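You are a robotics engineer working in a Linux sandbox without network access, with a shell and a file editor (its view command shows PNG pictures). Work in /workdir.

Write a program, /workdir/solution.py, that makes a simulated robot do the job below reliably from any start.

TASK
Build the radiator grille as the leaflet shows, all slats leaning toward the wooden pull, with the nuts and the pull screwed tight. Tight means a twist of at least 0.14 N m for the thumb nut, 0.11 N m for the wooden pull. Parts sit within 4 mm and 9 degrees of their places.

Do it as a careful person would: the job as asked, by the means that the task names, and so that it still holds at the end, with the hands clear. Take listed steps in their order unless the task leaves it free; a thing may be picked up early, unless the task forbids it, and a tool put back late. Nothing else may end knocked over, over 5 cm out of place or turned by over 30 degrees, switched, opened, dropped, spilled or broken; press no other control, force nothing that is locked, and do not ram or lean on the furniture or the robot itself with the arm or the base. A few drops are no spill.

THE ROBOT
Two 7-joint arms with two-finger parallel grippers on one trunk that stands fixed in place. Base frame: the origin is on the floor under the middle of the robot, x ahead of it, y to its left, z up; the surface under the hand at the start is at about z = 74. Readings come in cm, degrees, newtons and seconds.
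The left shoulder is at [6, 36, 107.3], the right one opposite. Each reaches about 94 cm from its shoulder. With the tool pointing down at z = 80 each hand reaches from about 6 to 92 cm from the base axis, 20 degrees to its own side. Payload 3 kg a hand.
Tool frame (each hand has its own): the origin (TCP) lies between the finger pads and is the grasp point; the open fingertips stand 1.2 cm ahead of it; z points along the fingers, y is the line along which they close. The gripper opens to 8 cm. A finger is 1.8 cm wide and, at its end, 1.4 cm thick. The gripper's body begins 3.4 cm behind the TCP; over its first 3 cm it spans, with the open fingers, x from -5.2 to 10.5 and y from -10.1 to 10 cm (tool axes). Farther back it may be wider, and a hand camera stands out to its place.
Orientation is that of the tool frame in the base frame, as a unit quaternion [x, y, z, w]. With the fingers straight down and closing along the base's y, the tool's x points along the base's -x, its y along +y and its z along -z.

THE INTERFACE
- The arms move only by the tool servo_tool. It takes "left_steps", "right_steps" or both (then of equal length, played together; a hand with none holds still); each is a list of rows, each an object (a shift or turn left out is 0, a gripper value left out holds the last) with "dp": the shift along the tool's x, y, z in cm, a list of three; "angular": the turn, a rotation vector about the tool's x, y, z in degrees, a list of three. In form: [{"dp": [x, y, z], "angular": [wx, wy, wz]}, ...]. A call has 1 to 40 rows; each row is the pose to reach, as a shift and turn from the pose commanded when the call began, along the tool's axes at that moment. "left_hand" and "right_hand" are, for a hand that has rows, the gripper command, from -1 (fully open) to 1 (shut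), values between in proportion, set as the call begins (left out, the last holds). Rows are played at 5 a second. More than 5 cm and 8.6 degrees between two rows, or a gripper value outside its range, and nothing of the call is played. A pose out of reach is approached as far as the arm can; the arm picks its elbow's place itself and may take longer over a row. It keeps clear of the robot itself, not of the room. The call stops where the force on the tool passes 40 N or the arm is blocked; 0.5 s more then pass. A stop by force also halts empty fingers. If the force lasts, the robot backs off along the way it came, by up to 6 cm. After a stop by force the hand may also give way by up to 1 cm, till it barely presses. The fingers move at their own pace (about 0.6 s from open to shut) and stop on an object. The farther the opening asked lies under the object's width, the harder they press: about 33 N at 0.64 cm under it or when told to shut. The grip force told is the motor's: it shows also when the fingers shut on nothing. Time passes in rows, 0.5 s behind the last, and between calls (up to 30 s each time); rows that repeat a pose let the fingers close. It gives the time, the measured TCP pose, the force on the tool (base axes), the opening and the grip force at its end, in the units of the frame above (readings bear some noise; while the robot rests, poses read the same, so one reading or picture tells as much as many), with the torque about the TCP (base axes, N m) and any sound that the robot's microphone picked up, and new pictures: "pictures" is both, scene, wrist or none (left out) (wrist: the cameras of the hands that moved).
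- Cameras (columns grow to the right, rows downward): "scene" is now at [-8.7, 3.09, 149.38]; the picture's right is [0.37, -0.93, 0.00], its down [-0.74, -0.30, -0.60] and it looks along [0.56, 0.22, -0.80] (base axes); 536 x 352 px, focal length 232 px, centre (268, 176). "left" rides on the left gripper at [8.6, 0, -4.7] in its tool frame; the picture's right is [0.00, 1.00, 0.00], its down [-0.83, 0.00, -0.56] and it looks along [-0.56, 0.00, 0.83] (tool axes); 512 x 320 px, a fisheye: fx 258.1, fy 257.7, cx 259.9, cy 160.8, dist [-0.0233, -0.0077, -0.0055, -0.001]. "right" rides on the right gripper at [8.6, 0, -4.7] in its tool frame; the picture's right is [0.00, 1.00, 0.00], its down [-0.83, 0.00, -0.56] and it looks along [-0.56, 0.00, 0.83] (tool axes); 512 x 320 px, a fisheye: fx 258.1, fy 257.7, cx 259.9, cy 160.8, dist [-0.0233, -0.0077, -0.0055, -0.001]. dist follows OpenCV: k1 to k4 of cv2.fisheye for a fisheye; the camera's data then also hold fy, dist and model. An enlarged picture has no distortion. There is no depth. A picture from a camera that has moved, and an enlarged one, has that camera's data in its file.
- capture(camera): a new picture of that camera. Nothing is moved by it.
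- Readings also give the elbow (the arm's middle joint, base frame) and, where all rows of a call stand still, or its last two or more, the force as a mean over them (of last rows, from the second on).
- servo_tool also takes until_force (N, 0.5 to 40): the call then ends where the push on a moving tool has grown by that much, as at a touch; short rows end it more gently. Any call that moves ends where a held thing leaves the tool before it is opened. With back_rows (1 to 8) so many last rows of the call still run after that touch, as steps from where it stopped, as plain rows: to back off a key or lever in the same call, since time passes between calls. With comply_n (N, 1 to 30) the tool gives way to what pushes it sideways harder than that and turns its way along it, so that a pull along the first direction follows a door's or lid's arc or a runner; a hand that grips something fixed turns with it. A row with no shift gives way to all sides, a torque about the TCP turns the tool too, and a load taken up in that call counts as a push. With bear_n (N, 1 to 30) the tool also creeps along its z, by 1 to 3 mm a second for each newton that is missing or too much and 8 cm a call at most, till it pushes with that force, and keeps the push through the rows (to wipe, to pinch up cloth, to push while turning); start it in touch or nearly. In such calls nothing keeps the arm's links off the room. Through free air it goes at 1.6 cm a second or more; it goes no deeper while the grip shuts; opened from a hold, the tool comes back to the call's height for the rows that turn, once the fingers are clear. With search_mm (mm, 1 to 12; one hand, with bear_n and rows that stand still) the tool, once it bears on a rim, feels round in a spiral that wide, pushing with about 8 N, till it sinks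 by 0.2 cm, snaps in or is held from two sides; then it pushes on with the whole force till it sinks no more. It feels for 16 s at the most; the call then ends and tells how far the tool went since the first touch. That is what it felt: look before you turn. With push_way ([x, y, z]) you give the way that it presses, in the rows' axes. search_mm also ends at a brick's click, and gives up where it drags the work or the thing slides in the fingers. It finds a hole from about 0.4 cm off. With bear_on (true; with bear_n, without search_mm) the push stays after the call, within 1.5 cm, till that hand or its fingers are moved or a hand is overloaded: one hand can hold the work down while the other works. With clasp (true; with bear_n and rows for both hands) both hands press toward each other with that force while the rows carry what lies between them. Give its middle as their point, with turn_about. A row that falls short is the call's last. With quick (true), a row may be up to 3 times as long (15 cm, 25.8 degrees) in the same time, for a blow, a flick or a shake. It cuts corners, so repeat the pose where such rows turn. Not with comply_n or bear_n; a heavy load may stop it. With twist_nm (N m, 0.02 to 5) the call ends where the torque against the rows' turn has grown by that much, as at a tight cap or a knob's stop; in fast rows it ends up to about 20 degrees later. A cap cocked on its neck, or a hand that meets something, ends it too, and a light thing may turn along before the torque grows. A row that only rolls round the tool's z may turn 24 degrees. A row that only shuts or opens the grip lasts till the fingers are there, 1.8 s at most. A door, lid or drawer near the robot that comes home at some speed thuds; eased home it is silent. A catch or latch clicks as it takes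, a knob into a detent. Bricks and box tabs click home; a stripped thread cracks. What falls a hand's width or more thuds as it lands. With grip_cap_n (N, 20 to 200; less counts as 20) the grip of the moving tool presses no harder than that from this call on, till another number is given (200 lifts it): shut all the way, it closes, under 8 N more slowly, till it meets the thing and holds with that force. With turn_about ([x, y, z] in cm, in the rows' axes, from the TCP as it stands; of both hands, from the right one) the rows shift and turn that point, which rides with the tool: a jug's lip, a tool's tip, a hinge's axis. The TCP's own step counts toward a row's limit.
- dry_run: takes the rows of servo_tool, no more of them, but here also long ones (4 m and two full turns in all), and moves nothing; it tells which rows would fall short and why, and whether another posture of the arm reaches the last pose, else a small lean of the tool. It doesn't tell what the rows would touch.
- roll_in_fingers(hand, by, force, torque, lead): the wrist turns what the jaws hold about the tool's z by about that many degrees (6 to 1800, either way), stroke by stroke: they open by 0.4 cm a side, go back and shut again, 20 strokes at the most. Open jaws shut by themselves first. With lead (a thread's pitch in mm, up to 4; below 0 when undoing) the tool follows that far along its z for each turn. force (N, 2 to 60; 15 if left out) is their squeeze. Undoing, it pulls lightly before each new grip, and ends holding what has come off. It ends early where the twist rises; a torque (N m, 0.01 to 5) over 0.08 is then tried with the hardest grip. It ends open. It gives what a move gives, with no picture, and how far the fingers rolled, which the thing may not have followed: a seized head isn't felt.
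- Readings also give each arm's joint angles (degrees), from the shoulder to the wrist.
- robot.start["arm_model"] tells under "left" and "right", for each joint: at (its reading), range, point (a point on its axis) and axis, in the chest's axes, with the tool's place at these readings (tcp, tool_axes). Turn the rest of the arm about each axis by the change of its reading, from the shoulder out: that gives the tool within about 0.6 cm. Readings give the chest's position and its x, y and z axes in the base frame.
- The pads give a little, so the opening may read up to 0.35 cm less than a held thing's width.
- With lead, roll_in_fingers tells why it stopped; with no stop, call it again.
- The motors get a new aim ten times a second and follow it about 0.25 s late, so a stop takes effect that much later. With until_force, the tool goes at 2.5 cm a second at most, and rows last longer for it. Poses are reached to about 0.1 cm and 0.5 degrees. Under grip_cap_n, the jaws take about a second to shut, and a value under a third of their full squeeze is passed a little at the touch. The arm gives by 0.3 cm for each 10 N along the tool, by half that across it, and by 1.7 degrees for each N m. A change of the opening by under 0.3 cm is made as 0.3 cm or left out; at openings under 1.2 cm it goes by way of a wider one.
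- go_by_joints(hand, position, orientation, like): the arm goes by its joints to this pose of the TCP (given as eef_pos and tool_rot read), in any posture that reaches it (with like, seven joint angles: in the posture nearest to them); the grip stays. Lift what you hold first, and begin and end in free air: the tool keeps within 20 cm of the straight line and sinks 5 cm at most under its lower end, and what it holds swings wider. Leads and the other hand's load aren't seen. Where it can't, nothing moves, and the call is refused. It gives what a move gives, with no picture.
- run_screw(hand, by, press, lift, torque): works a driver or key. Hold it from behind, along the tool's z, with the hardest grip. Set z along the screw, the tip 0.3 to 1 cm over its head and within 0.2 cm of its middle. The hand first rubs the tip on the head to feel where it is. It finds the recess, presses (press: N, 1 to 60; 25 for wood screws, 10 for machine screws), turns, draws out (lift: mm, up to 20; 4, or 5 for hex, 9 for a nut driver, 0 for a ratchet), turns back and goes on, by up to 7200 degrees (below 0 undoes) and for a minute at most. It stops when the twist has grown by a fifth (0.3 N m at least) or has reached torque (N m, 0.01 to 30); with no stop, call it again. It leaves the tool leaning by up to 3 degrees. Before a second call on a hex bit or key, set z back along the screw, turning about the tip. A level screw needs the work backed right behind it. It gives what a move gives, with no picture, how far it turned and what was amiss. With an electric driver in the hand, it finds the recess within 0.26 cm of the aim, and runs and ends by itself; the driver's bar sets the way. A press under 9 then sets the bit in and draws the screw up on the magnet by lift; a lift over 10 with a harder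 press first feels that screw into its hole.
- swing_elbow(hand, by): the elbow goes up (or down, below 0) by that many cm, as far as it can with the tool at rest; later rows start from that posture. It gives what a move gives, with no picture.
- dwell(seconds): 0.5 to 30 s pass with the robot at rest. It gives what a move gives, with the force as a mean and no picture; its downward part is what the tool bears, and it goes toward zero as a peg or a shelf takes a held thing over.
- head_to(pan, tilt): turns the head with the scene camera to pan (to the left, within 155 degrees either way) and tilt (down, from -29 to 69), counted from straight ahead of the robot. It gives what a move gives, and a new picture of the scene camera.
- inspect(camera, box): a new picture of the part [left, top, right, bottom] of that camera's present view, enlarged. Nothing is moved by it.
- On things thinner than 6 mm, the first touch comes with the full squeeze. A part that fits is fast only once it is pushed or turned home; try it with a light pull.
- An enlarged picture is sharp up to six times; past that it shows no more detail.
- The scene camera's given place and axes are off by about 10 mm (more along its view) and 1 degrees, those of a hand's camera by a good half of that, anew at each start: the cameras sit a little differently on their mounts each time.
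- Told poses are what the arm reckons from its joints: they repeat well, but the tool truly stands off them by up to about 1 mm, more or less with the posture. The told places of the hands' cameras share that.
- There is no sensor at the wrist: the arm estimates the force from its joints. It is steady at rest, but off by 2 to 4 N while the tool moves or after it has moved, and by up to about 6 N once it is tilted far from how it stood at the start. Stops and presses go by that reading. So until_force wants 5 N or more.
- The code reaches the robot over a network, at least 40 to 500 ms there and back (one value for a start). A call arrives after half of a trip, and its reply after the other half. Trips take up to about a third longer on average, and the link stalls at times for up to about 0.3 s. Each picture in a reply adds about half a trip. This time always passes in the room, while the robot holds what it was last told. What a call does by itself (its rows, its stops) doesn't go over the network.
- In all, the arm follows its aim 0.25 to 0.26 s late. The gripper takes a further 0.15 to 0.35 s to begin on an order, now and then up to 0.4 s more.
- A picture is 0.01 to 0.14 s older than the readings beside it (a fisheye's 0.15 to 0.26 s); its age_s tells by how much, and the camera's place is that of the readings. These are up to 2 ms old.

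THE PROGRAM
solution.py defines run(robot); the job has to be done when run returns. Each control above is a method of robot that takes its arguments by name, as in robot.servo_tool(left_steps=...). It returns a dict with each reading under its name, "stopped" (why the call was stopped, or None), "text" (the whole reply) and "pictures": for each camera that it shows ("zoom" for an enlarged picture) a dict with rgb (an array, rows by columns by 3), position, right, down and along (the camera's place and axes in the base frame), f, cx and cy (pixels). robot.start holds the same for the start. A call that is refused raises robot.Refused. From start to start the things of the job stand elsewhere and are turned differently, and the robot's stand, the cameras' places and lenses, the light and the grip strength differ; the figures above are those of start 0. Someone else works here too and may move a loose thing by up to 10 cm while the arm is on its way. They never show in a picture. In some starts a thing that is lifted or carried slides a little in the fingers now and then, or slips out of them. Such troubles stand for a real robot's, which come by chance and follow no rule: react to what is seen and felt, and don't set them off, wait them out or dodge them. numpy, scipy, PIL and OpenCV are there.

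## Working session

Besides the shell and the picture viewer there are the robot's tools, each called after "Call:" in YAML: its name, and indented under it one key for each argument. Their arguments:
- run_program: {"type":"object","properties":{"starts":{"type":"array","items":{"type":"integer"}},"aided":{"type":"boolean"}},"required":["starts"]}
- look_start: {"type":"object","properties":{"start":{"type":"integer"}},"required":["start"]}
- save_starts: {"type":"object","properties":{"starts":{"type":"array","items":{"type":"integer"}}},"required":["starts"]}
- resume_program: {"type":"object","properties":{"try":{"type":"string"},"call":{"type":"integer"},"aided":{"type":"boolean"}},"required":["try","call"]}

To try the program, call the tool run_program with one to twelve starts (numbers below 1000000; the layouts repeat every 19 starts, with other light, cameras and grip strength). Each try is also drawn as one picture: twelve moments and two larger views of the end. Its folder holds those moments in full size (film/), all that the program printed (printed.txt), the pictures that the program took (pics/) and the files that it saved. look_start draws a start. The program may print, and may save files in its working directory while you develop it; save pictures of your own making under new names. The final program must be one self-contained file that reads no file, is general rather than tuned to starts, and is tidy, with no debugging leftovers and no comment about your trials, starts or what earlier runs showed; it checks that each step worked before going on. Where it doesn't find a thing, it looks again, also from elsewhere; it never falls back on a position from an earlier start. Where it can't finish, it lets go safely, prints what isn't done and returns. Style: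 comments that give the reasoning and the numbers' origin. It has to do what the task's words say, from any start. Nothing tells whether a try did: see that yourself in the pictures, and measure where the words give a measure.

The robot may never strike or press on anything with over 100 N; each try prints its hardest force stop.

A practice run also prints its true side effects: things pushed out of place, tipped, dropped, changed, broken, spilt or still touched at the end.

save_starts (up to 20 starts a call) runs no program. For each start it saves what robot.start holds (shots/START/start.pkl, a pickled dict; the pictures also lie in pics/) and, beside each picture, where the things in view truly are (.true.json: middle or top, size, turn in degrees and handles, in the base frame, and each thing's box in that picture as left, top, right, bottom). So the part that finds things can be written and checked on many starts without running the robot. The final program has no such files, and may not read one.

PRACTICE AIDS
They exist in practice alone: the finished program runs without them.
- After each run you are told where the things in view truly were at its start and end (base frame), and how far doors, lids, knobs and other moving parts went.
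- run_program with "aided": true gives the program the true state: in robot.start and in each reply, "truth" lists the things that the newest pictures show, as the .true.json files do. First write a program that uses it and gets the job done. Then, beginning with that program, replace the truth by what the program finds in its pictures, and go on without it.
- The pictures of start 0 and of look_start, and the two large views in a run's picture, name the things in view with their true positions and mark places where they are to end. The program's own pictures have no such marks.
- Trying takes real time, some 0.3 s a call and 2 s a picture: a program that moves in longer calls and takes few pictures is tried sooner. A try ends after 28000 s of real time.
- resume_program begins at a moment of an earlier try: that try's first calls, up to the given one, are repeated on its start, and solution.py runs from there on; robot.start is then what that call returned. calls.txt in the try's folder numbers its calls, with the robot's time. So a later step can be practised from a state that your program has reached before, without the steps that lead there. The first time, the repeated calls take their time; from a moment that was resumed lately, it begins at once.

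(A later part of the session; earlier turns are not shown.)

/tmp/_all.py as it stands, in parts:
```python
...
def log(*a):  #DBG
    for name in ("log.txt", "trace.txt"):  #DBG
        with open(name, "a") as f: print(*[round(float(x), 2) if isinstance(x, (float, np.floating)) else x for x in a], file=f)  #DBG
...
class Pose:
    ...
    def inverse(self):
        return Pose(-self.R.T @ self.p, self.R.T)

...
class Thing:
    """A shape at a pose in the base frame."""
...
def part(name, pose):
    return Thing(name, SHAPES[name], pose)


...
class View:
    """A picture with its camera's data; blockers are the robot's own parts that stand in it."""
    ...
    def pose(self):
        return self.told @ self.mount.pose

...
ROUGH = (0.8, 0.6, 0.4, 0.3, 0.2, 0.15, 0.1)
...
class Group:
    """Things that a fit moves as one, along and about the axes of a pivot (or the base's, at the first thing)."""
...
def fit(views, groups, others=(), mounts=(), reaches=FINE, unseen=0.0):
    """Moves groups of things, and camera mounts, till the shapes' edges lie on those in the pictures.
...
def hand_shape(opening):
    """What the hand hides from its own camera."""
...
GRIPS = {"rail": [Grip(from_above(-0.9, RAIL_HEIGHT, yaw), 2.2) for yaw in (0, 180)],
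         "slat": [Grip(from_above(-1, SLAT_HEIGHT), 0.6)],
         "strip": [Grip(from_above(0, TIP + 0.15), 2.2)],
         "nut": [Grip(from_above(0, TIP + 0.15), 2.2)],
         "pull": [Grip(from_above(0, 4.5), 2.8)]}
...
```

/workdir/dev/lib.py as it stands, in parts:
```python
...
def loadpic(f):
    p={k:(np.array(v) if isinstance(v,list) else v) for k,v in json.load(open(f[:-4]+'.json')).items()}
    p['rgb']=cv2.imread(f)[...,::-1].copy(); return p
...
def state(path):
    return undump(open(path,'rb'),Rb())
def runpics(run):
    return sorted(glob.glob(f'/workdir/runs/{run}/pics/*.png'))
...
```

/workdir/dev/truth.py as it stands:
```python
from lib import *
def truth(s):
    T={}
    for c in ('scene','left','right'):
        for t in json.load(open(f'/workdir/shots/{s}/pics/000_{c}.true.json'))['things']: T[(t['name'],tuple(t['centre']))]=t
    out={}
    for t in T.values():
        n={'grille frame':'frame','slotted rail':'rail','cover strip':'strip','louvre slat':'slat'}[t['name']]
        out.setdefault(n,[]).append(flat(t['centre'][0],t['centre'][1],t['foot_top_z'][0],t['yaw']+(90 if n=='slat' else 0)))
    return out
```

View /workdir/out/a.png

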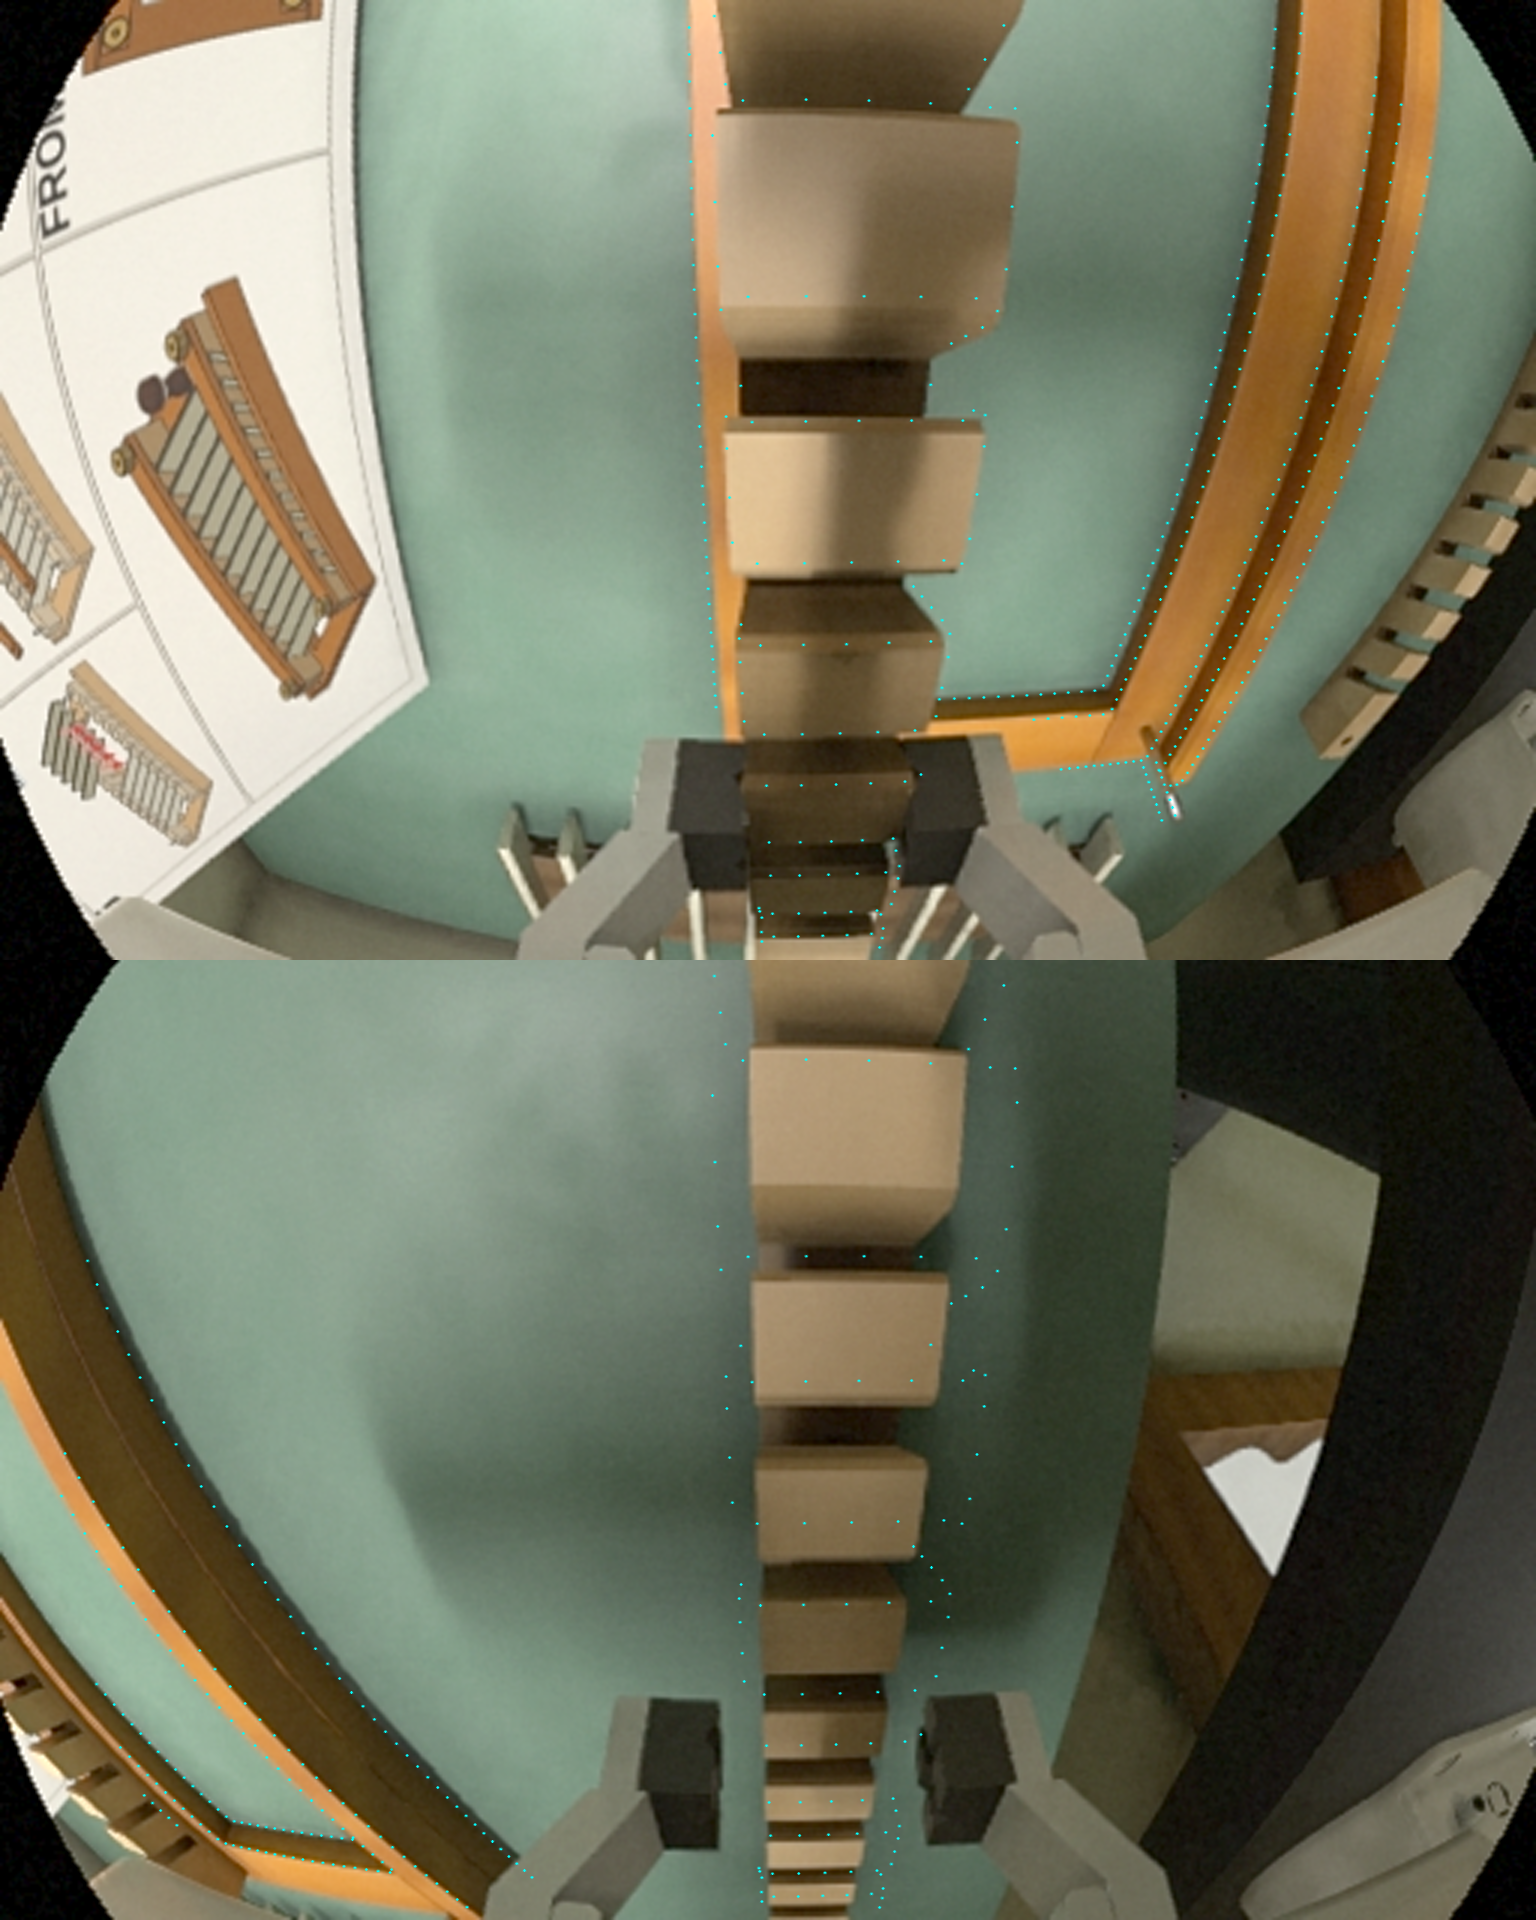

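```bash
cd /workdir/runs; echo == 9; grep -E "room" 025_start9/log.txt; n=$(grep -n "TROUBLE" 025_start9/trace.txt | head -1 | cut -d: -f1); sed -n "$((n-26)),$((n+12))p" 025_start9/trace.txt | cut -c1-220; echo == 2; grep -E "room" 025_start2/log.txt; grep -n TROUBLE 025_start2/trace.txt | cut -c1-120; n=$(grep -n "TROUBLE" 025_start2/trace.txt | sed -n 2p | cut -d: -f1); sed -n "$((n-30)),$((n+6))p" 025_start2/trace.txt | cut -c1-220
```

```text
== 9
room 26.75 66.5 [(array([ 74.53, -48.92]), 0), (array([74.28, 29.51]), -1)]
room 25.75 68.25 [(array([ 74.73, -49.03]), 0), (array([74.47, 30.06]), -1)]
   [servo_tool 972s] stopped in row 11 (left hand): the force on the tool changed by as much as was asked; the commanded pose now lies on the row's line, as far along as the tool got
972    servo 11 [45.45 38.73 81.15] err [-0.07 -0.02 -0.06] [-0.13 -0.06  0.23] F [-0.9  0.1  0.8] w 2.05 43.6
  short 0.09 0.57 [-0.9  0.1  0.8]
973    servo 1 [45.56 38.74 81.16] err [ 0.04 -0.01 -0.05] [-0.13 -0.06  0.23] F [-0.2 -0.2  1.4] w 3.04 0.1
974    servo 2 [45.52 38.75 84.15] err [-0.01  0.03 -0.06] [-0.13 -0.06  0.23] F [-0.4  0.3 -1. ] w 3.04 0.1
975    servo 3 [45.44 40.71 87.99] err [-0.08  0.03 -0.03] [-0.13 -0.06  0.23] F [-0.9 -1.4 -1.4] w 3.04 0.0
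  confirm 0.93 [-0.02 -0.    0.01] 0.12
976 left travel [45.47 38.65 88.  ] cost 0.2975259594326448 [[ -2.  -4.  -2. 157.  -0.  27. -93.]]
979    roll -88 [45.46 38.65 87.98] [ -0.5  -3.7  -3.4 157.2   0.   26.4  -4.6] F [-0.1 -1.2  0.2] w 3.04
980    servo 1 [45.47 38.64 87.99] err [ 0.   -0.01 -0.01] [ 0.23 -0.12 -0.08] F [ 0.  -0.8  0.3] w 3.04 0.1
982    servo 3 [45.49 38.65 83.63] err [ 0.02  0.   -0.02] [ 0.23 -0.12 -0.08] F [-0.1  1.2  0.3] w 3.04 0.1
984    servo 12 [45.44 38.63 80.67] err [-0.03 -0.02  0.02] [ 0.23 -0.12 -0.08] F [-0.8 -0.4  0.9] w 3.04 0.1
  turns 5.95 stroke 270.0 984.5
986    servo 1 [45.43 38.64 80.67] err [-0.04 -0.01  0.02] [ 0.23 -0.12 -0.08] F [-0.9  0.2  1.1] w 2.11 44.0
   [servo_tool 992s] left hand out of reach, approached as far as the arm can: row 12 (row 12: joint 7 at its end (1 is at the shoulder); short by 0.0 cm and 13.0 degrees) | the left forearm leant on something, up to 80 
992    roll 270 [45.32 38.4  80.61] [ -87.2   43.6   70.5  149.2  -75.3   42.6 -209. ] F [-0.2 -4.   1.1] w 2.08
   [servo_tool 993s] the left forearm leant on something, up to 52 N | hardest press of base, trunk or arm so far: 70 N | stopped in row 1 (left hand): the arm was blocked (forearm on something outside); the commanded po
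993    servo 1 [45.3  38.44 80.57] err [-0.02  0.04 -0.04] [-0.07 -0.09  0.25] F [-0.6  0.   1.3] w 2.98 0.0
   [servo_tool 999s] the left forearm leant on something, up to 52 N | hardest press of base, trunk or arm so far: 70 N | stopped in row 2 (left hand): the arm was blocked (forearm on something outside); the commanded po
999    roll -255 [45.07 38.28 80.51] [ -87.3   43.5   70.5  149.6  -75.8   42.7 -209.5] F [-0.6 -0.1  1.2] w 2.98
   [roll_in_fingers 1000s] the left forearm leant on something, up to 48 N | hardest press of base, trunk or arm so far: 70 N | stopped: the arm was blocked; the commanded pose is now the measured one | fingers rolled: 0
1000    rolled [45.13 38.34 80.53] [ -87.3   43.5   70.5  149.5  -75.8   42.7 -209.5] the arm was blocked; the commanded pose is now the measured one
   [servo_tool 1001s] the left forearm leant on something, up to 51 N | hardest press of base, trunk or arm so far: 70 N | stopped in row 1 (left hand): the arm was blocked (forearm on something outside); the commanded p
1001    roll -256 [45.11 38.33 80.53] [ -87.3   43.5   70.5  149.5  -75.8   42.7 -209.4] F [-1.8 -1.1  2.2] w 2.11
   [servo_tool 1002s] the left forearm leant on something, up to 63 N | hardest press of base, trunk or arm so far: 70 N | stopped in row 2 (left hand): the arm was blocked (forearm on something outside); the commanded p
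1002    servo 28 [45.13 38.4  80.55] err [-0.34 -0.25 -0.1 ] [  -0.8    -0.78 -104.13] F [0.9 0.7 1.3] w 2.11 43.2
TROUBLE 1002.1 stopped in row 2 (left hand): the arm was blocked (forearm on something outside); the commanded pose is now the measured one
   [dwell 1003s] the left forearm leant on something, up to 59 N | hardest press of base, trunk or arm so far: 70 N
   [servo_tool 1005s] the left forearm leant on something, up to 63 N | hardest press of base, trunk or arm so far: 70 N
1005    servo 1 [45.07 38.34 80.51] err [-0.06 -0.06 -0.04] [0. 0. 0.] F [-0.1  0.1  1.5] w 2.91 0.1
   [servo_tool 1008s] the left forearm leant on something, up to 113 N | hardest press of base, trunk or arm so far: 109 N | stopped in row 2 (left hand): the arm was blocked (forearm on something outside); the commanded
1008    servo 2 [44.9  38.21 80.63] err [-0.24 -0.14 -2.92] [ 0.19 -0.88  0.73] F [0.4 0.2 1.1] w 2.91 0.0
TROUBLE 1007.8 stopped in row 2 (left hand): the arm was blocked (forearm on something outside); the commanded pose is now the measured one
   [dwell 1009s] the left forearm leant on something, up to 69 N | hardest press of base, trunk or arm so far: 109 N
   [servo_tool 1011s] the left forearm leant on something, up to 67 N | hardest press of base, trunk or arm so far: 109 N | stopped in row 1 (left hand): the arm was blocked (forearm on something outside); the commanded 
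1011    servo 1 [44.85 38.42 80.51] err [-0.05  0.21 -0.12] [ 0.12 -0.4  -0.41] F [-0.3 -0.2  1.2] w 3.71 0.1
   [servo_tool 1014s] the left forearm leant on something, up to 65 N | hardest press of base, trunk or arm so far: 109 N | stopped in row 2 (left hand): the arm was blocked (forearm on something outside); the commanded 
1014    servo 2 [44.85 38.57 80.55] err [-0.    0.27 -2.96] [-0.15 -0.18 -0.16] F [ 0.4 -0.1 -0.1] w 3.71 0.0
TROUBLE 1014.1 stopped in row 2 (left hand): the arm was blocked (forearm on something outside); the commanded pose is now the measured one
== 2
room 28.5 68.75 [(array([ 78.04, -49.14]), 1), (array([72.68, 23.69]), 0)]
room 26.75 68.25 [(array([ 74.98, -48.96]), 0), (array([70.7 , 22.93]), -1)]
201:TROUBLE 384.4 the slat has shifted in the fingers
555:TROUBLE 1112.8 stopped in row 6 (left hand): the force on the tool passed its limit at 47 N (the readings are from a
561:TROUBLE 1122.7 the frame isn't to be seen
563:TROUBLE 1122.7 the frame isn't to be seen
565:TROUBLE 1122.7 the frame isn't to be seen
567:TROUBLE 1122.7 the frame isn't to be seen
569:TROUBLE 1122.7 the frame isn't to be seen
1048    rolled [46.23 37.87 80.56] [-101.5  -41.6  111.1  148.    72.6   40.7  -27.4] None
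   [servo_tool 1050s] left hand out of reach, approached as far as the arm can: row 7 (row 7: joint 7 at its end (1 is at the shoulder); short by 0.0 cm and 13.0 degrees)
1050    roll -327 [46.25 37.91 80.62] [-93.  -64.1 103.6 147.   86.1  61.4 119. ] F [1.1 0.3 0.2] w 3.27
1051    servo 2 [46.25 38.27 80.62] err [ 0.01  0.84 -0.03] [  0.15  -0.37 176.59] F [ 0.3 -0.7  0.3] w 3.27 0.0
   [roll_in_fingers 1060s] fingers rolled: 150.0 | strokes: 2
1060    rolled [46.5  38.34 80.64] [-101.9  -42.8  110.6  147.5   73.4   42.   -28. ] None
   [servo_tool 1062s] left hand out of reach, approached as far as the arm can: row 7 (row 7: joint 7 at its end (1 is at the shoulder); short by 0.0 cm and 13.0 degrees)
1062    roll -327 [46.48 38.32 80.67] [-93.9 -65.5 103.2 146.4  86.3  63.4 118.8] F [1.3 0.5 0. ] w 3.36
1063    servo 2 [46.75 39.2  80.69] err [0.51 1.77 0.04] [  0.8   -1.12 176.36] F [ 0.2 -1.7 -0.5] w 3.4 0.7
   [roll_in_fingers 1071s] fingers rolled: 150.0 | strokes: 2
1071    rolled [46.38 39.11 80.64] [-103.1  -42.9  110.4  147.4   72.9   42.7  -28.6] None
   [servo_tool 1074s] left hand out of reach, approached as far as the arm can: row 7 (row 7: joint 7 at its end (1 is at the shoulder); short by 0.1 cm and 11.0 degrees)
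1074    roll -326 [46.3  39.22 80.61] [-94.1 -70.2 102.2 146.6  89.1  67.8 118.9] F [-0.2  0.  -0.5] w 3.36
1075    servo 2 [46.32 40.78 80.61] err [ 0.08  3.35 -0.04] [  0.68  -2.67 174.28] F [ 0.  -3.8 -0.3] w 3.4 1.9
   [roll_in_fingers 1084s] fingers rolled: 150.0 | strokes: 2
1084    rolled [46.95 40.94 80.53] [-106.2  -45.8  109.9  145.8   74.9   46.3  -30.4] None
   [servo_tool 1086s] left hand out of reach, approached as far as the arm can: row 7 (row 7: joint 7 at its end (1 is at the shoulder); short by 0.0 cm and 10.0 degrees)
1086    roll -324 [46.9  40.96 80.53] [-97.8 -72.  101.9 145.1  89.7  70.6 118.7] F [ 1.1 -0.3 -0.8] w 3.36
1087    servo 2 [47.12 44.44 80.42] err [ 0.88  7.01 -0.23] [  0.59  -6.1  172.02] F [ 0.7 -3.4  0.6] w 3.44 1.4
   [roll_in_fingers 1096s] fingers rolled: 150.0 | strokes: 2
1096    rolled [46.56 44.25 80.52] [-111.7  -46.9  109.1  145.    75.8   49.9  -34.2] None
   [servo_tool 1099s] left hand out of reach, approached as far as the arm can: row 7 (row 7: joint 7 at its end (1 is at the shoulder); short by 0.0 cm and 5.0 degrees)
1099    roll -322 [46.56 44.21 80.31] [-103.7  -73.4  101.6  144.2   90.5   74.   118.7] F [0.8 0.  2.3] w 3.4
1100    servo 4 [45.36 50.66 80.12] err [-0.88 13.23 -0.53] [ -0.44 -12.76 166.15] F [ 1.8 -9.2  7.6] w 3.55 4.4
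   [roll_in_fingers 1110s] fingers rolled: 0.0 | strokes: 0 | stopped: the jaws are shut, and hold nothing
1110    rolled [45.38 50.52 80.34] [-112.7  -74.6  101.5  143.3   90.5   74.2  106.9] the jaws are shut, and hold nothing
   [servo_tool 1111s] left hand out of reach, approached as far as the arm can: row 1 (row 1: joint 7 at its end (1 is at the shoulder); short by 0.0 cm and 9.0 degrees)
1111    roll -170 [45.33 50.57 80.38] [-113.1  -72.1  102.1  143.4   89.3   71.7  118.8] F [ 0.1 -1.   2.6] w 2.49
   [servo_tool 1113s] stopped in row 6 (left hand): the force on the tool passed its limit at 47 N (the readings are from after the stop); the commanded pose is now the measured one
1113    servo 7 [42.02 57.8  80.31] err [-4.22 20.37 -0.34] [ -0.41  -7.72 157.93] F [ 1.1 -0.3 -0.4] w 3.53 0.1
TROUBLE 1112.8 stopped in row 6 (left hand): the force on the tool passed its limit at 47 N (the readings are from after the stop); the commanded pose is now the measured one
1115    servo 1 [41.99 57.75 80.25] err [-0.03 -0.05 -0.06] [-0.35  0.07  0.12] F [-0.3  0.4 -0.9] w 3.44 0.0
1116    servo 2 [41.94 58.05 83.28] err [-0.05 -0.04 -0.02] [-0.35  0.07  0.12] F [ 1.2  0.1 -2. ] w 3.42 0.0
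1118    servo 3 [41.91 58.52 87.96] err [-0.04 -0.02 -0.04] [-0.35  0.07  0.12] F [ 0.5 -0.3 -1.9] w 3.42 0.1
1118 left travel [ 48.  36. 124.] cost 1.3507463258238313 [[-16. -25.  12. 119.   5.  86.  -5.]]
survey: grille 0.19 [52.73 20.87 74.  ] -92.74
TROUBLE 1122.7 the frame isn't to be seen
```

```bash
cat /tmp/feas1.txt; cd /workdir/runs;  n=$(grep -n "TROUBLE" 025_start2/trace.txt | sed -n 1p | cut -d: -f1); sed -n "$((n-12)),$((n+30))p" 025_start2/trace.txt | cut -c1-220
```

```text
19 yaw -97 miss {} bad []  | rail r3 l6 | slat l3 l6 l6 l6 l6 l6 l6 l5 l6 l6 l4 | strip r2 l2 | nut l1 l1 l1 RELAY(inflG0)(inflS0)put[1, 999] | pull RELAY(inflG0)(1lS19)(inflT0)put[0, 0] sweep 3.0 17s
20 yaw -95 miss {} bad []  | rail r3 l3 | slat l2 l5 l5 l6 l6 l6 l6 l5 l6 l6 l3 | strip l2 l6 | nut r1 l1 r4 RELAY(inflG0)(26rS3)put[1, 999] | pull RELAY(inflG0)(0lS19)(0lT0)put[0, 0] sweep 3.0 17s
34 yaw -88 miss {} bad []  | rail r6 l4 | slat l2 l5 l5 l4 l6 l6 l3 l7 l3 l8 l4 | strip r2 l2 | nut l1 r1 l1 l1 | pull RELAY(inflG0)(7lS2)(inflT0)put[0, 0] sweep 3.0 17s
35 yaw -97 miss {} bad []  | rail r3 r3 | slat l2 l5 l5 l5 l6 l6 l6 l7 l5 l6 l3 | strip l2 r7 | nut l1 r1 l1 l3 | pull RELAY(inflG0)(0rS17)(0rT0)put[0, 0] sweep 0.4 17s
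27 yaw -88 miss {'slat': 2} bad []  | rail r3 r4 | slat l2 l5 l3 l6 l4 l6 l8 l12 l11 | strip l2 l3 | nut l1 r1 l1 l2 | pull RELAY(inflG0)(0rS14)(0lT0)put[0, 0] sweep 1.4 16s
  confirm 0.76 [-0.01 -0.07 -0.03] 0.5
choose left slat [36.79 57.01 74.6 ] -97 place [52.91 16.93 76.1 ] -2 cost 7.72
364 left travel [36.45 54.03 88.  ] cost 2.107803969302746 [[-30. -10.  -1. 165.  -0.  25.  53.]]
368    servo 1 [36.46 54.03 88.03] err [ 0.01 -0.    0.03] [ 0.16 -0.01 -0.04] F [ 1.1  0.  -1.4] w 1.43 0.1
  sight 1.0 [37.02 56.91 74.6 ] 83.38 moved [0.25 0.1 ]
371    servo 5 [36.92 55.9  79.53] err [ 0.02 -0.02  0.03] [ 0.16 -0.01 -0.14] F [ 1.1  0.9 -0.3] w 1.43 0.1
  sight 0.96 [37.03 56.94 74.6 ] 83.29 moved [0.03 0.09]
375    servo 10 [36.91 55.89 77.05] err [-0.   -0.06  0.05] [ 0.16 -0.01 -0.23] F [-0.1 -0.4  0.3] w 1.43 0.0
376    servo 1 [36.91 55.88 77.05] err [-0.   -0.07  0.05] [0.09 0.08 0.1 ] F [ 0.6 -0.2  0.1] w 0.51 30.4
378    servo 6 [36.88 55.97 88.03] err [-0.03  0.02  0.03] [0.09 0.08 0.1 ] F [-0.3 -0.5 -0.9] w 0.51 30.8
378 left travel [53.73 10.03 88.  ] cost 1.590565405119764 [[  39.   24.   -3.  115.  -27.   62. -129.]]
  load [0.46 0.82] frame moved [-0.01  0.11] -0.26 slid [-0.11 -0.04 -0.19] [ 0.01 -0.02 -0.67]
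TROUBLE 384.4 the slat has shifted in the fingers
set down slat [36. 18. 74.] 83.29 cost 5.13
384 left travel [35.8  16.85 88.  ] cost 4.5818942612274265 [[  8. -11.  28. 164.  12.  26. 107.]]
394    servo 5 [35.8  16.82 79.27] err [-0.01 -0.02  0.01] [0.02 0.15 0.06] F [ 0.7  1.1 -0.6] w 0.51 29.9
   [servo_tool 397s] stopped in row 16 (left hand): the force on the tool changed by as much as was asked; the commanded pose now lies on the row's line, as far along as the tool got
397    servo 16 [35.82 16.84 76.44] err [0.   0.01 0.18] [ 0.02  0.15 -0.1 ] F [ 1.2 -0.2  1.3] w 0.51 29.6
399    servo 1 [35.82 16.84 76.44] err [ 0.01  0.01 -0.  ] [0.02 0.15 0.06] F [ 1.5 -1.1 -0.6] w 1.43 0.2
400    servo 2 [35.8  16.85 79.45] err [-0.01  0.01  0.01] [ 0.02  0.15 -0.1 ] F [-0.1 -1.2 -1.2] w 1.43 0.2
402    servo 5 [35.85 16.86 88.  ] err [0.05 0.01 0.  ] [0.02 0.15 0.06] F [-0.3 -0.3 -1.5] w 1.43 0.1
402 left travel [ 48.  36. 124.] cost 0.9734561136500676 [[ 10. -25.  -7. 119.  -3.  86.   3.]]
survey: grille 0.92 [52.97 21.66 74.  ] -91.55
choose right slat [35.81 17.91 74.  ] -97 place [52.84 17.09 76.1 ] -2 cost 4.93
406 right travel [35.43 14.93 88.  ] cost 0.719771313089779 [[ 56.  22.   4. 119.  -3.  39. -21.]]
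412    servo 1 [35.43 14.91 88.  ] err [-0.   -0.02 -0.  ] [-0.09 -0.08  0.15] F [ 0.4 -0.5 -1.3] w 1.37 0.0
  sight 0.98 [35.83 17.91 74.  ] 82.75 moved [0.02 0.02]
415    servo 5 [35.71 16.87 78.9 ] err [ 0.   -0.05 -0.  ] [-0.09 -0.08  0.13] F [ 1.8 -3.9  0.2] w 1.37 0.0
  sight 0.95 [35.86 17.93 74.  ] 82.61 moved [0.03 0.14]
419    servo 10 [35.77 16.93 76.4 ] err [ 0.04 -0.01 -0.  ] [-0.09 -0.08 -0.01] F [-0.3 -0.8 -0.1] w 1.37 0.1
420    servo 1 [35.78 16.93 76.41] err [ 0.05 -0.01  0.01] [-0.09 -0.08 -0.01] F [-0.2 -0.7  0. ] w 0.51 30.0
422    servo 7 [35.74 16.86 88.04] err [ 0.01 -0.08  0.04] [-0.09 -0.08 -0.01] F [-0.5 -1.9  1.5] w 0.51 30.4
422 right travel [53.66 10.2  88.  ] cost 1.511969888202468 [[  28.   28.   18.  115.   12.   22. -108.]
 [  16.   32.   28.  115.   27.   18. -165.]]
  load [0.93 0.85] frame moved [0.04 0.02] -0.04 slid [-0.05 -0.07  0.18] [ 0.04  0.89 -0.3 ]
431    servo 5 [53.95 14.11 81.27] err [0.   0.03 0.01] [-0.09  0.07  0.14] F [-0.9 -1.1 -1.5] w 0.51 29.9
435    servo 16 [53.9  15.56 78.72] err [-0.04 -0.01  0.06] [-0.1  -0.16  0.2 ] F [ 0.  -0.9  0.3] w 0.49 29.6
  early 0.4 short 0.07
436    servo 1 [53.95 15.59 78.71] err [0.01 0.02 0.05] [-0.1  -0.07  0.06] F [-1.  -0.3 -1. ] w 1.39 0.0
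437    servo 2 [54.01 14.1  81.27] err [0.06 0.02 0.01] [-0.1  -0.04  0.17] F [-1.6 -1.3 -1.7] w 1.39 0.1
439    servo 5 [55.96 10.11 87.99] err [-0.01 -0.05  0.02] [-0.1  -0.07  0.06] F [-2.1 -1.3 -2.3] w 1.39 0.1
  confirm 0.94 [-0.07 -0.01 -0.01] 0.19
choose left slat [33.78 57.36 74.6 ] -96 place [52.79 14.56 76.1 ] 178 cost 5.09
```

```bash
cd /workdir/runs; awk '/turns 6.18/{f=1} f' 025_start3/trace.txt | grep -E "roll|turns" | head -26 | cut -c1-170; echo; awk '/turns 6.57/{f=1} f' 025_start3/trace.txt | head -9 | cut -c1-170;  grep -l roll_in 0[01]*/calls.txt 02[0-4]*/calls.txt; grep -h roll_in 0[01]*/calls.txt 02[0-4]*/calls.txt | cut -c1-200 | head
```

```text
  turns 6.18 stroke 270.0 1062.4
1067    roll 270 [48.29 28.96 80.57] [ 67.2  63.5 -17.5  59.9  18.4  58.8  81.7] F [1.  0.1 2.9] w 2.12
1071    roll -270 [48.27 28.94 80.58] [  43.4   64.9   23.6   59.2  -25.    60.4 -171.7] F [-0.7 -0.7  3.2] w 3.02
1075    roll 270 [48.29 28.93 80.53] [ 67.3  63.7 -17.6  59.7  18.6  58.9  81.8] F [ 0.6 -1.3  3.1] w 2.05
1080    roll -270 [48.32 28.91 80.64] [  43.1   65.    23.9   59.   -25.1   60.6 -171.5] F [-1.1 -0.3  3.3] w 3.04
1084    roll 270 [48.31 28.91 80.52] [ 67.3  63.7 -17.6  59.8  18.4  59.   81.8] F [-1.  -0.5  3.5] w 2.12
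1089    roll -270 [48.33 28.96 80.65] [  42.4   65.6   25.5   58.5  -26.6   61.2 -171.1] F [-0.6 -0.1  0.7] w 3.02
1093    roll 270 [48.27 28.93 80.6 ] [ 67.7  63.7 -18.2  59.8  19.   59.   81.4] F [-0.6  0.   1.2] w 2.05
1098    roll -270 [48.32 28.98 80.69] [  42.7   65.1   24.7   59.1  -26.1   60.5 -171.1] F [-0.4 -1.6  2.4] w 3.06
1102    roll 270 [48.26 28.93 80.6 ] [ 66.8  63.4 -16.7  59.9  17.6  58.8  81.8] F [0.6 1.7 3. ] w 2.12
1106    roll -270 [48.27 28.93 80.65] [  42.9   65.1   24.4   59.1  -25.6   60.6 -171.4] F [0.  1.2 3.5] w 3.02
1112    roll 270 [48.29 28.9  80.56] [ 67.1  63.5 -17.2  59.9  18.1  58.8  81.6] F [ 0.1 -0.3  1.6] w 2.05
1116    roll -270 [48.26 29.   80.65] [  43.2   65.2   23.9   58.8  -25.    60.7 -171.7] F [-0.2  0.6  2.6] w 3.06
   [roll_in_fingers 1124s] fingers rolled: 150.0 | strokes: 2
1124    rolled [48.27 28.88 80.56] [ 53.3  62.2   6.   60.4  -6.   57.7 -28.8] None
1126    roll -150 [48.25 28.88 80.66] [  40.2   66.1   29.3   59.4  -30.9   61.3 -169.4] F [0.2 0.8 2.3] w 3.44
   [roll_in_fingers 1136s] fingers rolled: 150.0 | strokes: 2
1136    rolled [48.25 28.91 80.58] [ 52.6  62.4   7.3  59.9  -7.9  58.3 -27.8] None
1138    roll -150 [48.23 28.88 80.7 ] [  39.7   66.2   30.3   59.5  -32.1   61.4 -168.5] F [-0.6  0.8  1.5] w 3.44
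   [roll_in_fingers 1148s] fingers rolled: 150.0 | strokes: 2
1148    rolled [48.24 28.89 80.69] [ 51.8  62.    8.5  60.8  -8.9  57.5 -27.2] None
1150    roll -150 [48.21 28.91 80.57] [  39.    66.5   31.3   59.8  -33.    61.1 -168.7] F [-0.4 -1.5  2.5] w 3.29
   [roll_in_fingers 1168s] fingers rolled: 107.0 | strokes: 3 | stopped: the twist at the wrist rose to the torque asked for
1168    rolled [48.24 28.88 80.65] [  43.7   64.6   22.7   59.5  -23.5   60.  -107.5] the twist at the wrist rose to the torque asked for
1250    roll -275 [62.98 28.44 87.98] [ 78.5  93.  -93.2 115.5  91.2  94.1 118.8] F [-2.1  0.4  2.8] w 3.02
  turns 5.91 stroke 270.0 1255.7

  turns 6.57 stroke 270.0 613.9
615    servo 1 [47.61 -3.59 80.7 ] err [0.01 0.06 0.05] [ 0.06  0.15 -0.01] F [-0.6 -0.9  3.2] w 2.12 29.1
   [servo_tool 618s] stopped in row 6 (left hand): the torque grew by the amount asked; the commanded pose is now the measured one
618    roll 270 [47.52 -3.72 80.67] [ 38.2  29.5   5.3 121.2  -5.   29.6 -20.5] F [ 0.6 -1.   4.4] w 2.12
619    servo 1 [47.52 -3.72 80.67] err [0. 0. 0.] [ 0.  -0.  -0.1] F [ 0.4 -0.6  4.4] w 3.02 0.0
621    roll -111 [47.45 -3.76 80.61] [ 59.3  30.4 -14.8 121.1  15.2  30.1  76.4] F [-0.5  0.2  2.1] w 3.02
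   [roll_in_fingers 630s] fingers rolled: 150.0 | strokes: 2
630    rolled [47.51 -3.64 80.57] [ 24.1  31.1  18.7 120.8 -18.8  31.  -50.6] None
632    roll -150 [47.57 -3.73 80.74] [ 53.1  29.7  -9.  121.1   9.4  30.   80.1] F [-0.7 -1.5  1.7] w 3.44
018_start3/calls.txt
020_start3/calls.txt
021_start3/calls.txt
351 599.2 s roll_in_fingers
351 599.2 s roll_in_fingers
354 662.7 s roll_in_fingers
356 716.8 s roll_in_fingers
358 732.1 s roll_in_fingers
351 599.2 s roll_in_fingers
354 662.7 s roll_in_fingers
355 719.9 s roll_in_fingers
```

```bash
cd /workdir/runs; grep -h -E "^  load" 025_start[239]/log.txt | cut -c1-140 | awk '{printf "%s\n",$0}' | head -60
```

```text
  load [0.98 0.98] frame moved [ 0.04 -0.1 ] -0.01 slid [ 0.06  0.03 -0.02] [0.01 0.09 0.12]
  load [0.98 0.94] frame moved [ 0.   -0.08] -0.03 slid [ 0.01  0.02 -0.02] [0.01 0.18 0.01]
  load [1.  0.9] frame moved [-0.03  0.01] -0.25 slid [ 0.01  0.01 -0.12] [-0.01  0.14 -0.06]
  load [0.86 0.8 ] frame moved [ 0.03 -0.11] 0.15 slid [-0.01 -0.11 -0.06] [ 0.07  1.2  -0.2 ]
  load [0.96 0.9 ] frame moved [-0.05  0.1 ] -0.18 slid [-0.15  0.01 -0.02] [0.01 0.25 0.04]
  load [0.98 0.9 ] frame moved [-0.04 -0.  ] 0.05 slid [-0.19 -0.   -0.05] [ 0.03  0.08 -0.14]
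  load [0.83 0.76] frame moved [ 0.07 -0.15] 0.18 slid [-0.03 -0.11 -0.08] [ 0.07  0.54 -0.32]
  load [1.   0.88] frame moved [-0.04  0.13] -0.21 slid [-0.11 -0.04 -0.12] [ 0.02  0.09 -0.21]
  load [0.92 0.75] frame moved [-0.01 -0.11] 0.17 slid [-0.   -0.06 -0.15] [ 0.03  0.03 -0.29]
  load [0.46 0.82] frame moved [-0.01  0.11] -0.26 slid [-0.11 -0.04 -0.19] [ 0.01 -0.02 -0.67]
  load [0.93 0.85] frame moved [0.04 0.02] -0.04 slid [-0.05 -0.07  0.18] [ 0.04  0.89 -0.3 ]
  load [0.84 0.76] frame moved [-0.   -0.24] -0.24 slid [ 0.06 -0.06 -0.17] [ 0.03 -0.03 -0.64]
  load [0.91 0.75] frame moved [ 0.02 -0.03] -0.07 slid [-0.01 -0.09 -0.2 ] [ 0.05 -0.24 -0.3 ]
  load [0.98 0.79] frame moved [0.03 0.07] 0.04 slid [-0.16 -0.01 -0.07] [ 0.02  0.09 -0.21]
  load [1.   0.91] frame moved [-0.08  0.08] 0.31 slid [0. 0. 0.] [-0.    0.09 -0.  ]
  load [0.89 0.85] frame moved [ 0.02 -0.1 ] -0.19 slid [-0.   -0.03 -0.16] [ 0.01  0.02 -0.  ]
  load [0.95 0.74] frame moved [0.02 0.22] 0.26 slid [-0.06  0.01 -0.04] [-0.   -0.49 -0.  ]
  load [0.67 0.76] frame moved [ 0.01 -0.33] -0.27 slid [ 0.11 -0.06  0.08] [ 0.01  0.45 -0.  ]
  load [0.95 0.81] frame moved [-0.03  0.2 ] -0.1 slid [-0.08 -0.08  0.04] [ 0.02 -0.12 -0.  ]
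  load [0.93 1.  ] frame moved [ 0.06 -0.04] -0.11 slid [ 0.02 -0.09 -0.05] [ 0.   -0.06 -0.23]
  load [0.97 0.97] frame moved [-0.06  0.02] 0.07 slid [ 0.06 -0.1  -0.07] [ 0.01  0.15 -0.3 ]
  load [0.98 0.96] frame moved [0.02 0.14] 0.2 slid [ 0.13 -0.02 -0.04] [-0.    0.02  0.05]
  load [1.   0.86] frame moved [-0.15 -0.09] -0.08 slid [-0.    0.   -0.01] [-0.01 -0.18  0.24]
  load [1.   0.91] frame moved [ 0.   -0.01] -0.02 slid [-0.03  0.03  0.05] [-0.   -0.13  0.08]
  load [0.95 0.92] frame moved [0.09 0.11] 0.06 slid [ 0.18 -0.02 -0.03] [-0.01  0.83 -0.14]
  load [0.87 0.91] frame moved [-0.   -0.01] 0.0 slid [ 0.16 -0.07 -0.11] [-0.03 -0.38 -0.1 ]
  load [0.95 0.83] frame moved [-0.12 -0.12] -0.02 slid [ 0.1  -0.01  0.06] [-0.01  1.46 -0.06]
  load [0.93 0.88] frame moved [0.09 0.1 ] 0.03 slid [ 0.12 -0.04 -0.08] [ 0.   -0.43 -0.13]
  load [0.95 0.84] frame moved [-0.01  0.  ] 0.03 slid [ 0.08 -0.07 -0.07] [-0.   -0.3  -0.26]
  load [0.98 0.82] frame moved [-0.13 -0.1 ] 0.02 slid [-0.02  0.03  0.03] [-0.01 -0.09  0.1 ]
  load [0.92 0.84] frame moved [0.14 0.15] -0.03 slid [ 0.04 -0.07 -0.09] [ 0.01 -0.49 -0.15]
  load [1.   0.83] frame moved [-0.12 -0.14] -0.03 slid [-0.11  0.03  0.01] [-0.   -0.32  0.01]
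  load [1.   0.88] frame moved [0.01 0.15] -0.29 slid [0.   0.06 0.01] [-0.03  0.13  0.13]
  load [1.   0.84] frame moved [-0.03  0.05] 0.14 slid [-0.02  0.04 -0.01] [-0.02  0.14 -0.15]
  load [0.94 0.86] frame moved [-0.02  0.04] 0.01 slid [0.06 0.03 0.01] [-0.01 -0.36 -0.  ]
  load [0.97 0.81] frame moved [0.02 0.02] -0.04 slid [ 0.04  0.   -0.01] [0.   0.31 0.  ]
  load [0.93 0.84] frame moved [ 0.08 -0.08] -0.33 slid [-0.06 -0.06  0.02] [ 0.01 -0.42 -0.  ]
  load [0.99 0.86] frame moved [-0.16  0.1 ] -0.28 slid [ 0.12  0.05 -0.07] [-0.01 -0.46  0.  ]
  load [0.35] frame moved [0. 0.] 0.0 slid [-0.04 -0.04 -0.07] [ 0.    0.04 -0.01]
  load [0.89] frame moved [0. 0.] 0.0 slid [-0.05  0.04  0.13] [-0.01 -0.94 -0.02]
  load [0.88 0.8 ] frame moved [0.04 0.04] -0.06 slid [-0.11  0.03  0.08] [-0.03  0.15  0.01]
  load [0.96 0.98] frame moved [ 0.02 -0.06] -0.08 slid [ 0.04  0.07 -0.02] [-0.01 -0.04  0.17]
  load [0.92 0.91] frame moved [-0.    0.03] 0.04 slid [ 0.04 -0.02  0.19] [0.   0.5  0.07]
  load [0.92 0.92] frame moved [ 0.12 -0.05] 0.25 slid [-0.07  0.04  0.07] [-0.02  0.03  0.11]
  load [0.63 0.9 ] frame moved [-0.02 -0.01] 0.1 slid [ 0.29  0.01 -0.17] [-0.03  4.75  0.17]
  load [0.92 0.91] frame moved [0.05 0.02] 0.07 slid [-0.07 -0.   -0.03] [ 0.03 -0.06  0.17]
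  load [0.97 0.9 ] frame moved [ 0.01 -0.01] 0.02 slid [-0.01  0.03  0.1 ] [0.02 1.23 0.27]
  load [0.94 0.89] frame moved [0.   0.01] 0.03 slid [-0.1   0.06  0.26] [0.03 1.26 0.08]
  load [0.95 0.87] frame moved [ 0.   -0.05] 0.07 slid [-0.06  0.03  0.04] [0.01 0.11 0.08]
  load [0.92 0.84] frame moved [0.   0.03] 0.03 slid [-0.03  0.02  0.01] [ 0.    0.12 -0.04]
  load [0.9  0.84] frame moved [ 0.   -0.01] 0.07 slid [-0.12  0.02  0.03] [ 0.01 -0.07  0.26]
  load [0.91 0.85] frame moved [-0.03 -0.03] 0.08 slid [-0.08 -0.   -0.04] [ 0.01 -0.01  0.18]
  load [0.91 0.81] frame moved [-0.03 -0.06] -0.01 slid [-0.11 -0.01 -0.06] [ 0.02 -0.13  0.02]
  load [0.6  0.84] frame moved [0.01 0.1 ] 0.04 slid [ 0.1  -0.02 -0.12] [-0.   -0.01 -0.6 ]
  load [1.   0.77] frame moved [ 0.04 -0.  ] -0.3 slid [ 0.04  0.05 -0.07] [-0.02  1.26  0.41]
  load [1.   0.86] frame moved [-0.01 -0.  ] -0.07 slid [-0.    0.06 -0.03] [-0.03 -0.06  0.1 ]
  load [0.97 0.88] frame moved [ 0.03 -0.04] -0.04 slid [ 0.1  -0.   -0.03] [ 0.01 -0.24 -0.  ]
  load [0.79 0.85] frame moved [0.   0.01] -0.1 slid [ 0.04  0.02 -0.06] [-0.    0.28 -0.  ]
  load [0.91 0.89] frame moved [ 0.06 -0.  ] 0.11 slid [-0.09  0.04  0.03] [-0.01 -0.52  0.  ]
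```

```bash
cd /workdir/dev; cat > loadfit.py <<'E'
from truth import *
import sys
def loads(run):
    """(view, arm, tool pose, name) for the pictures taken with a load at carrying height"""
    F=state(sorted(glob.glob(f'/workdir/runs/{run}/[st]*.pkl'))[0])
    L=[l.split() for l in open(f'/workdir/runs/{run}/log.txt') if l.startswith(('choose','somehow'))]
    for f in runpics(run):
        side=f[:-4].split('_')[-1]
        if side not in('left','right') or '000_' in f: continue
        a=getattr(F.body,side); V=View(loadpic(f),a.mount); tool=V.told@a.told_camera.inverse()
        yield f,V,a,tool
E
./r <<'E'
from loadfit import *
for run,files,name,w in (('025_start10',('070','121','146','165','091'),'rail',2.15),):
  for f,V,a,tool in loads(run):
    if os.path.basename(f)[:3] not in files: continue
    V.blockers=[Thing('hand',hand_shape(w),tool)]
    for spread in ([0.5,0.05,0.3,0.005,0.05,0.01],[0.5,0.3,0.3,0.005,0.05,0.01],[0.5,0.3,0.3,0.02,0.08,0.02]):
        best=[]
        for g in GRIPS[name]:
            t=part(name,tool@g.pose.inverse()); s,=fit([V],[Group([t],np.array(spread),tool)],reaches=ROUGH)
            d=(tool.inverse()@t.pose)@g.pose
            best.append((round(s,2),d.p,np.degrees(Rotation.from_matrix(d.R).as_rotvec())))
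        print(os.path.basename(f),*max(best,key=lambda b:b[0]))
E
```

```text
070_right.png 0.7 [ 0.023 -0.053  0.028] [ 0.013 -3.656 -0.471]
070_right.png 0.74 [ 0.008 -0.125  0.035] [ 0.012 -3.854  0.003]
070_right.png 0.73 [ 0.002 -0.131  0.036] [ 0.193 -4.003  0.061]
091_right.png 0.96 [ 0.047 -0.076  0.18 ] [ 0.01  -3.807 -0.25 ]
091_right.png 0.96 [ 0.057 -0.116  0.171] [-0.01  -3.721  0.005]
091_right.png 0.95 [ 0.054 -0.116  0.173] [-0.112 -3.775  0.001]
121_right.png 0.95 [-0.135 -0.085 -0.018] [ 0.029  0.006 -0.232]
121_right.png 0.95 [-0.125 -0.114 -0.024] [ 0.017  0.045 -0.033]
121_right.png 0.95 [-0.124 -0.113 -0.025] [ 0.175  0.051 -0.033]
146_right.png 0.93 [-0.137 -0.08  -0.021] [ 0.003  0.216 -0.145]
146_right.png 0.96 [-0.118 -0.119 -0.036] [-0.01   0.316  0.125]
146_right.png 0.96 [-0.117 -0.121 -0.037] [-0.091  0.318  0.139]
165_right.png 0.59 [-0.124 -0.031 -0.019] [ 0.006  1.503 -0.16 ]
165_right.png 0.61 [-0.118 -0.088 -0.116] [0.003 0.323 0.141]
165_right.png 0.6 [-0.117 -0.09  -0.118] [0.039 0.317 0.177]
```

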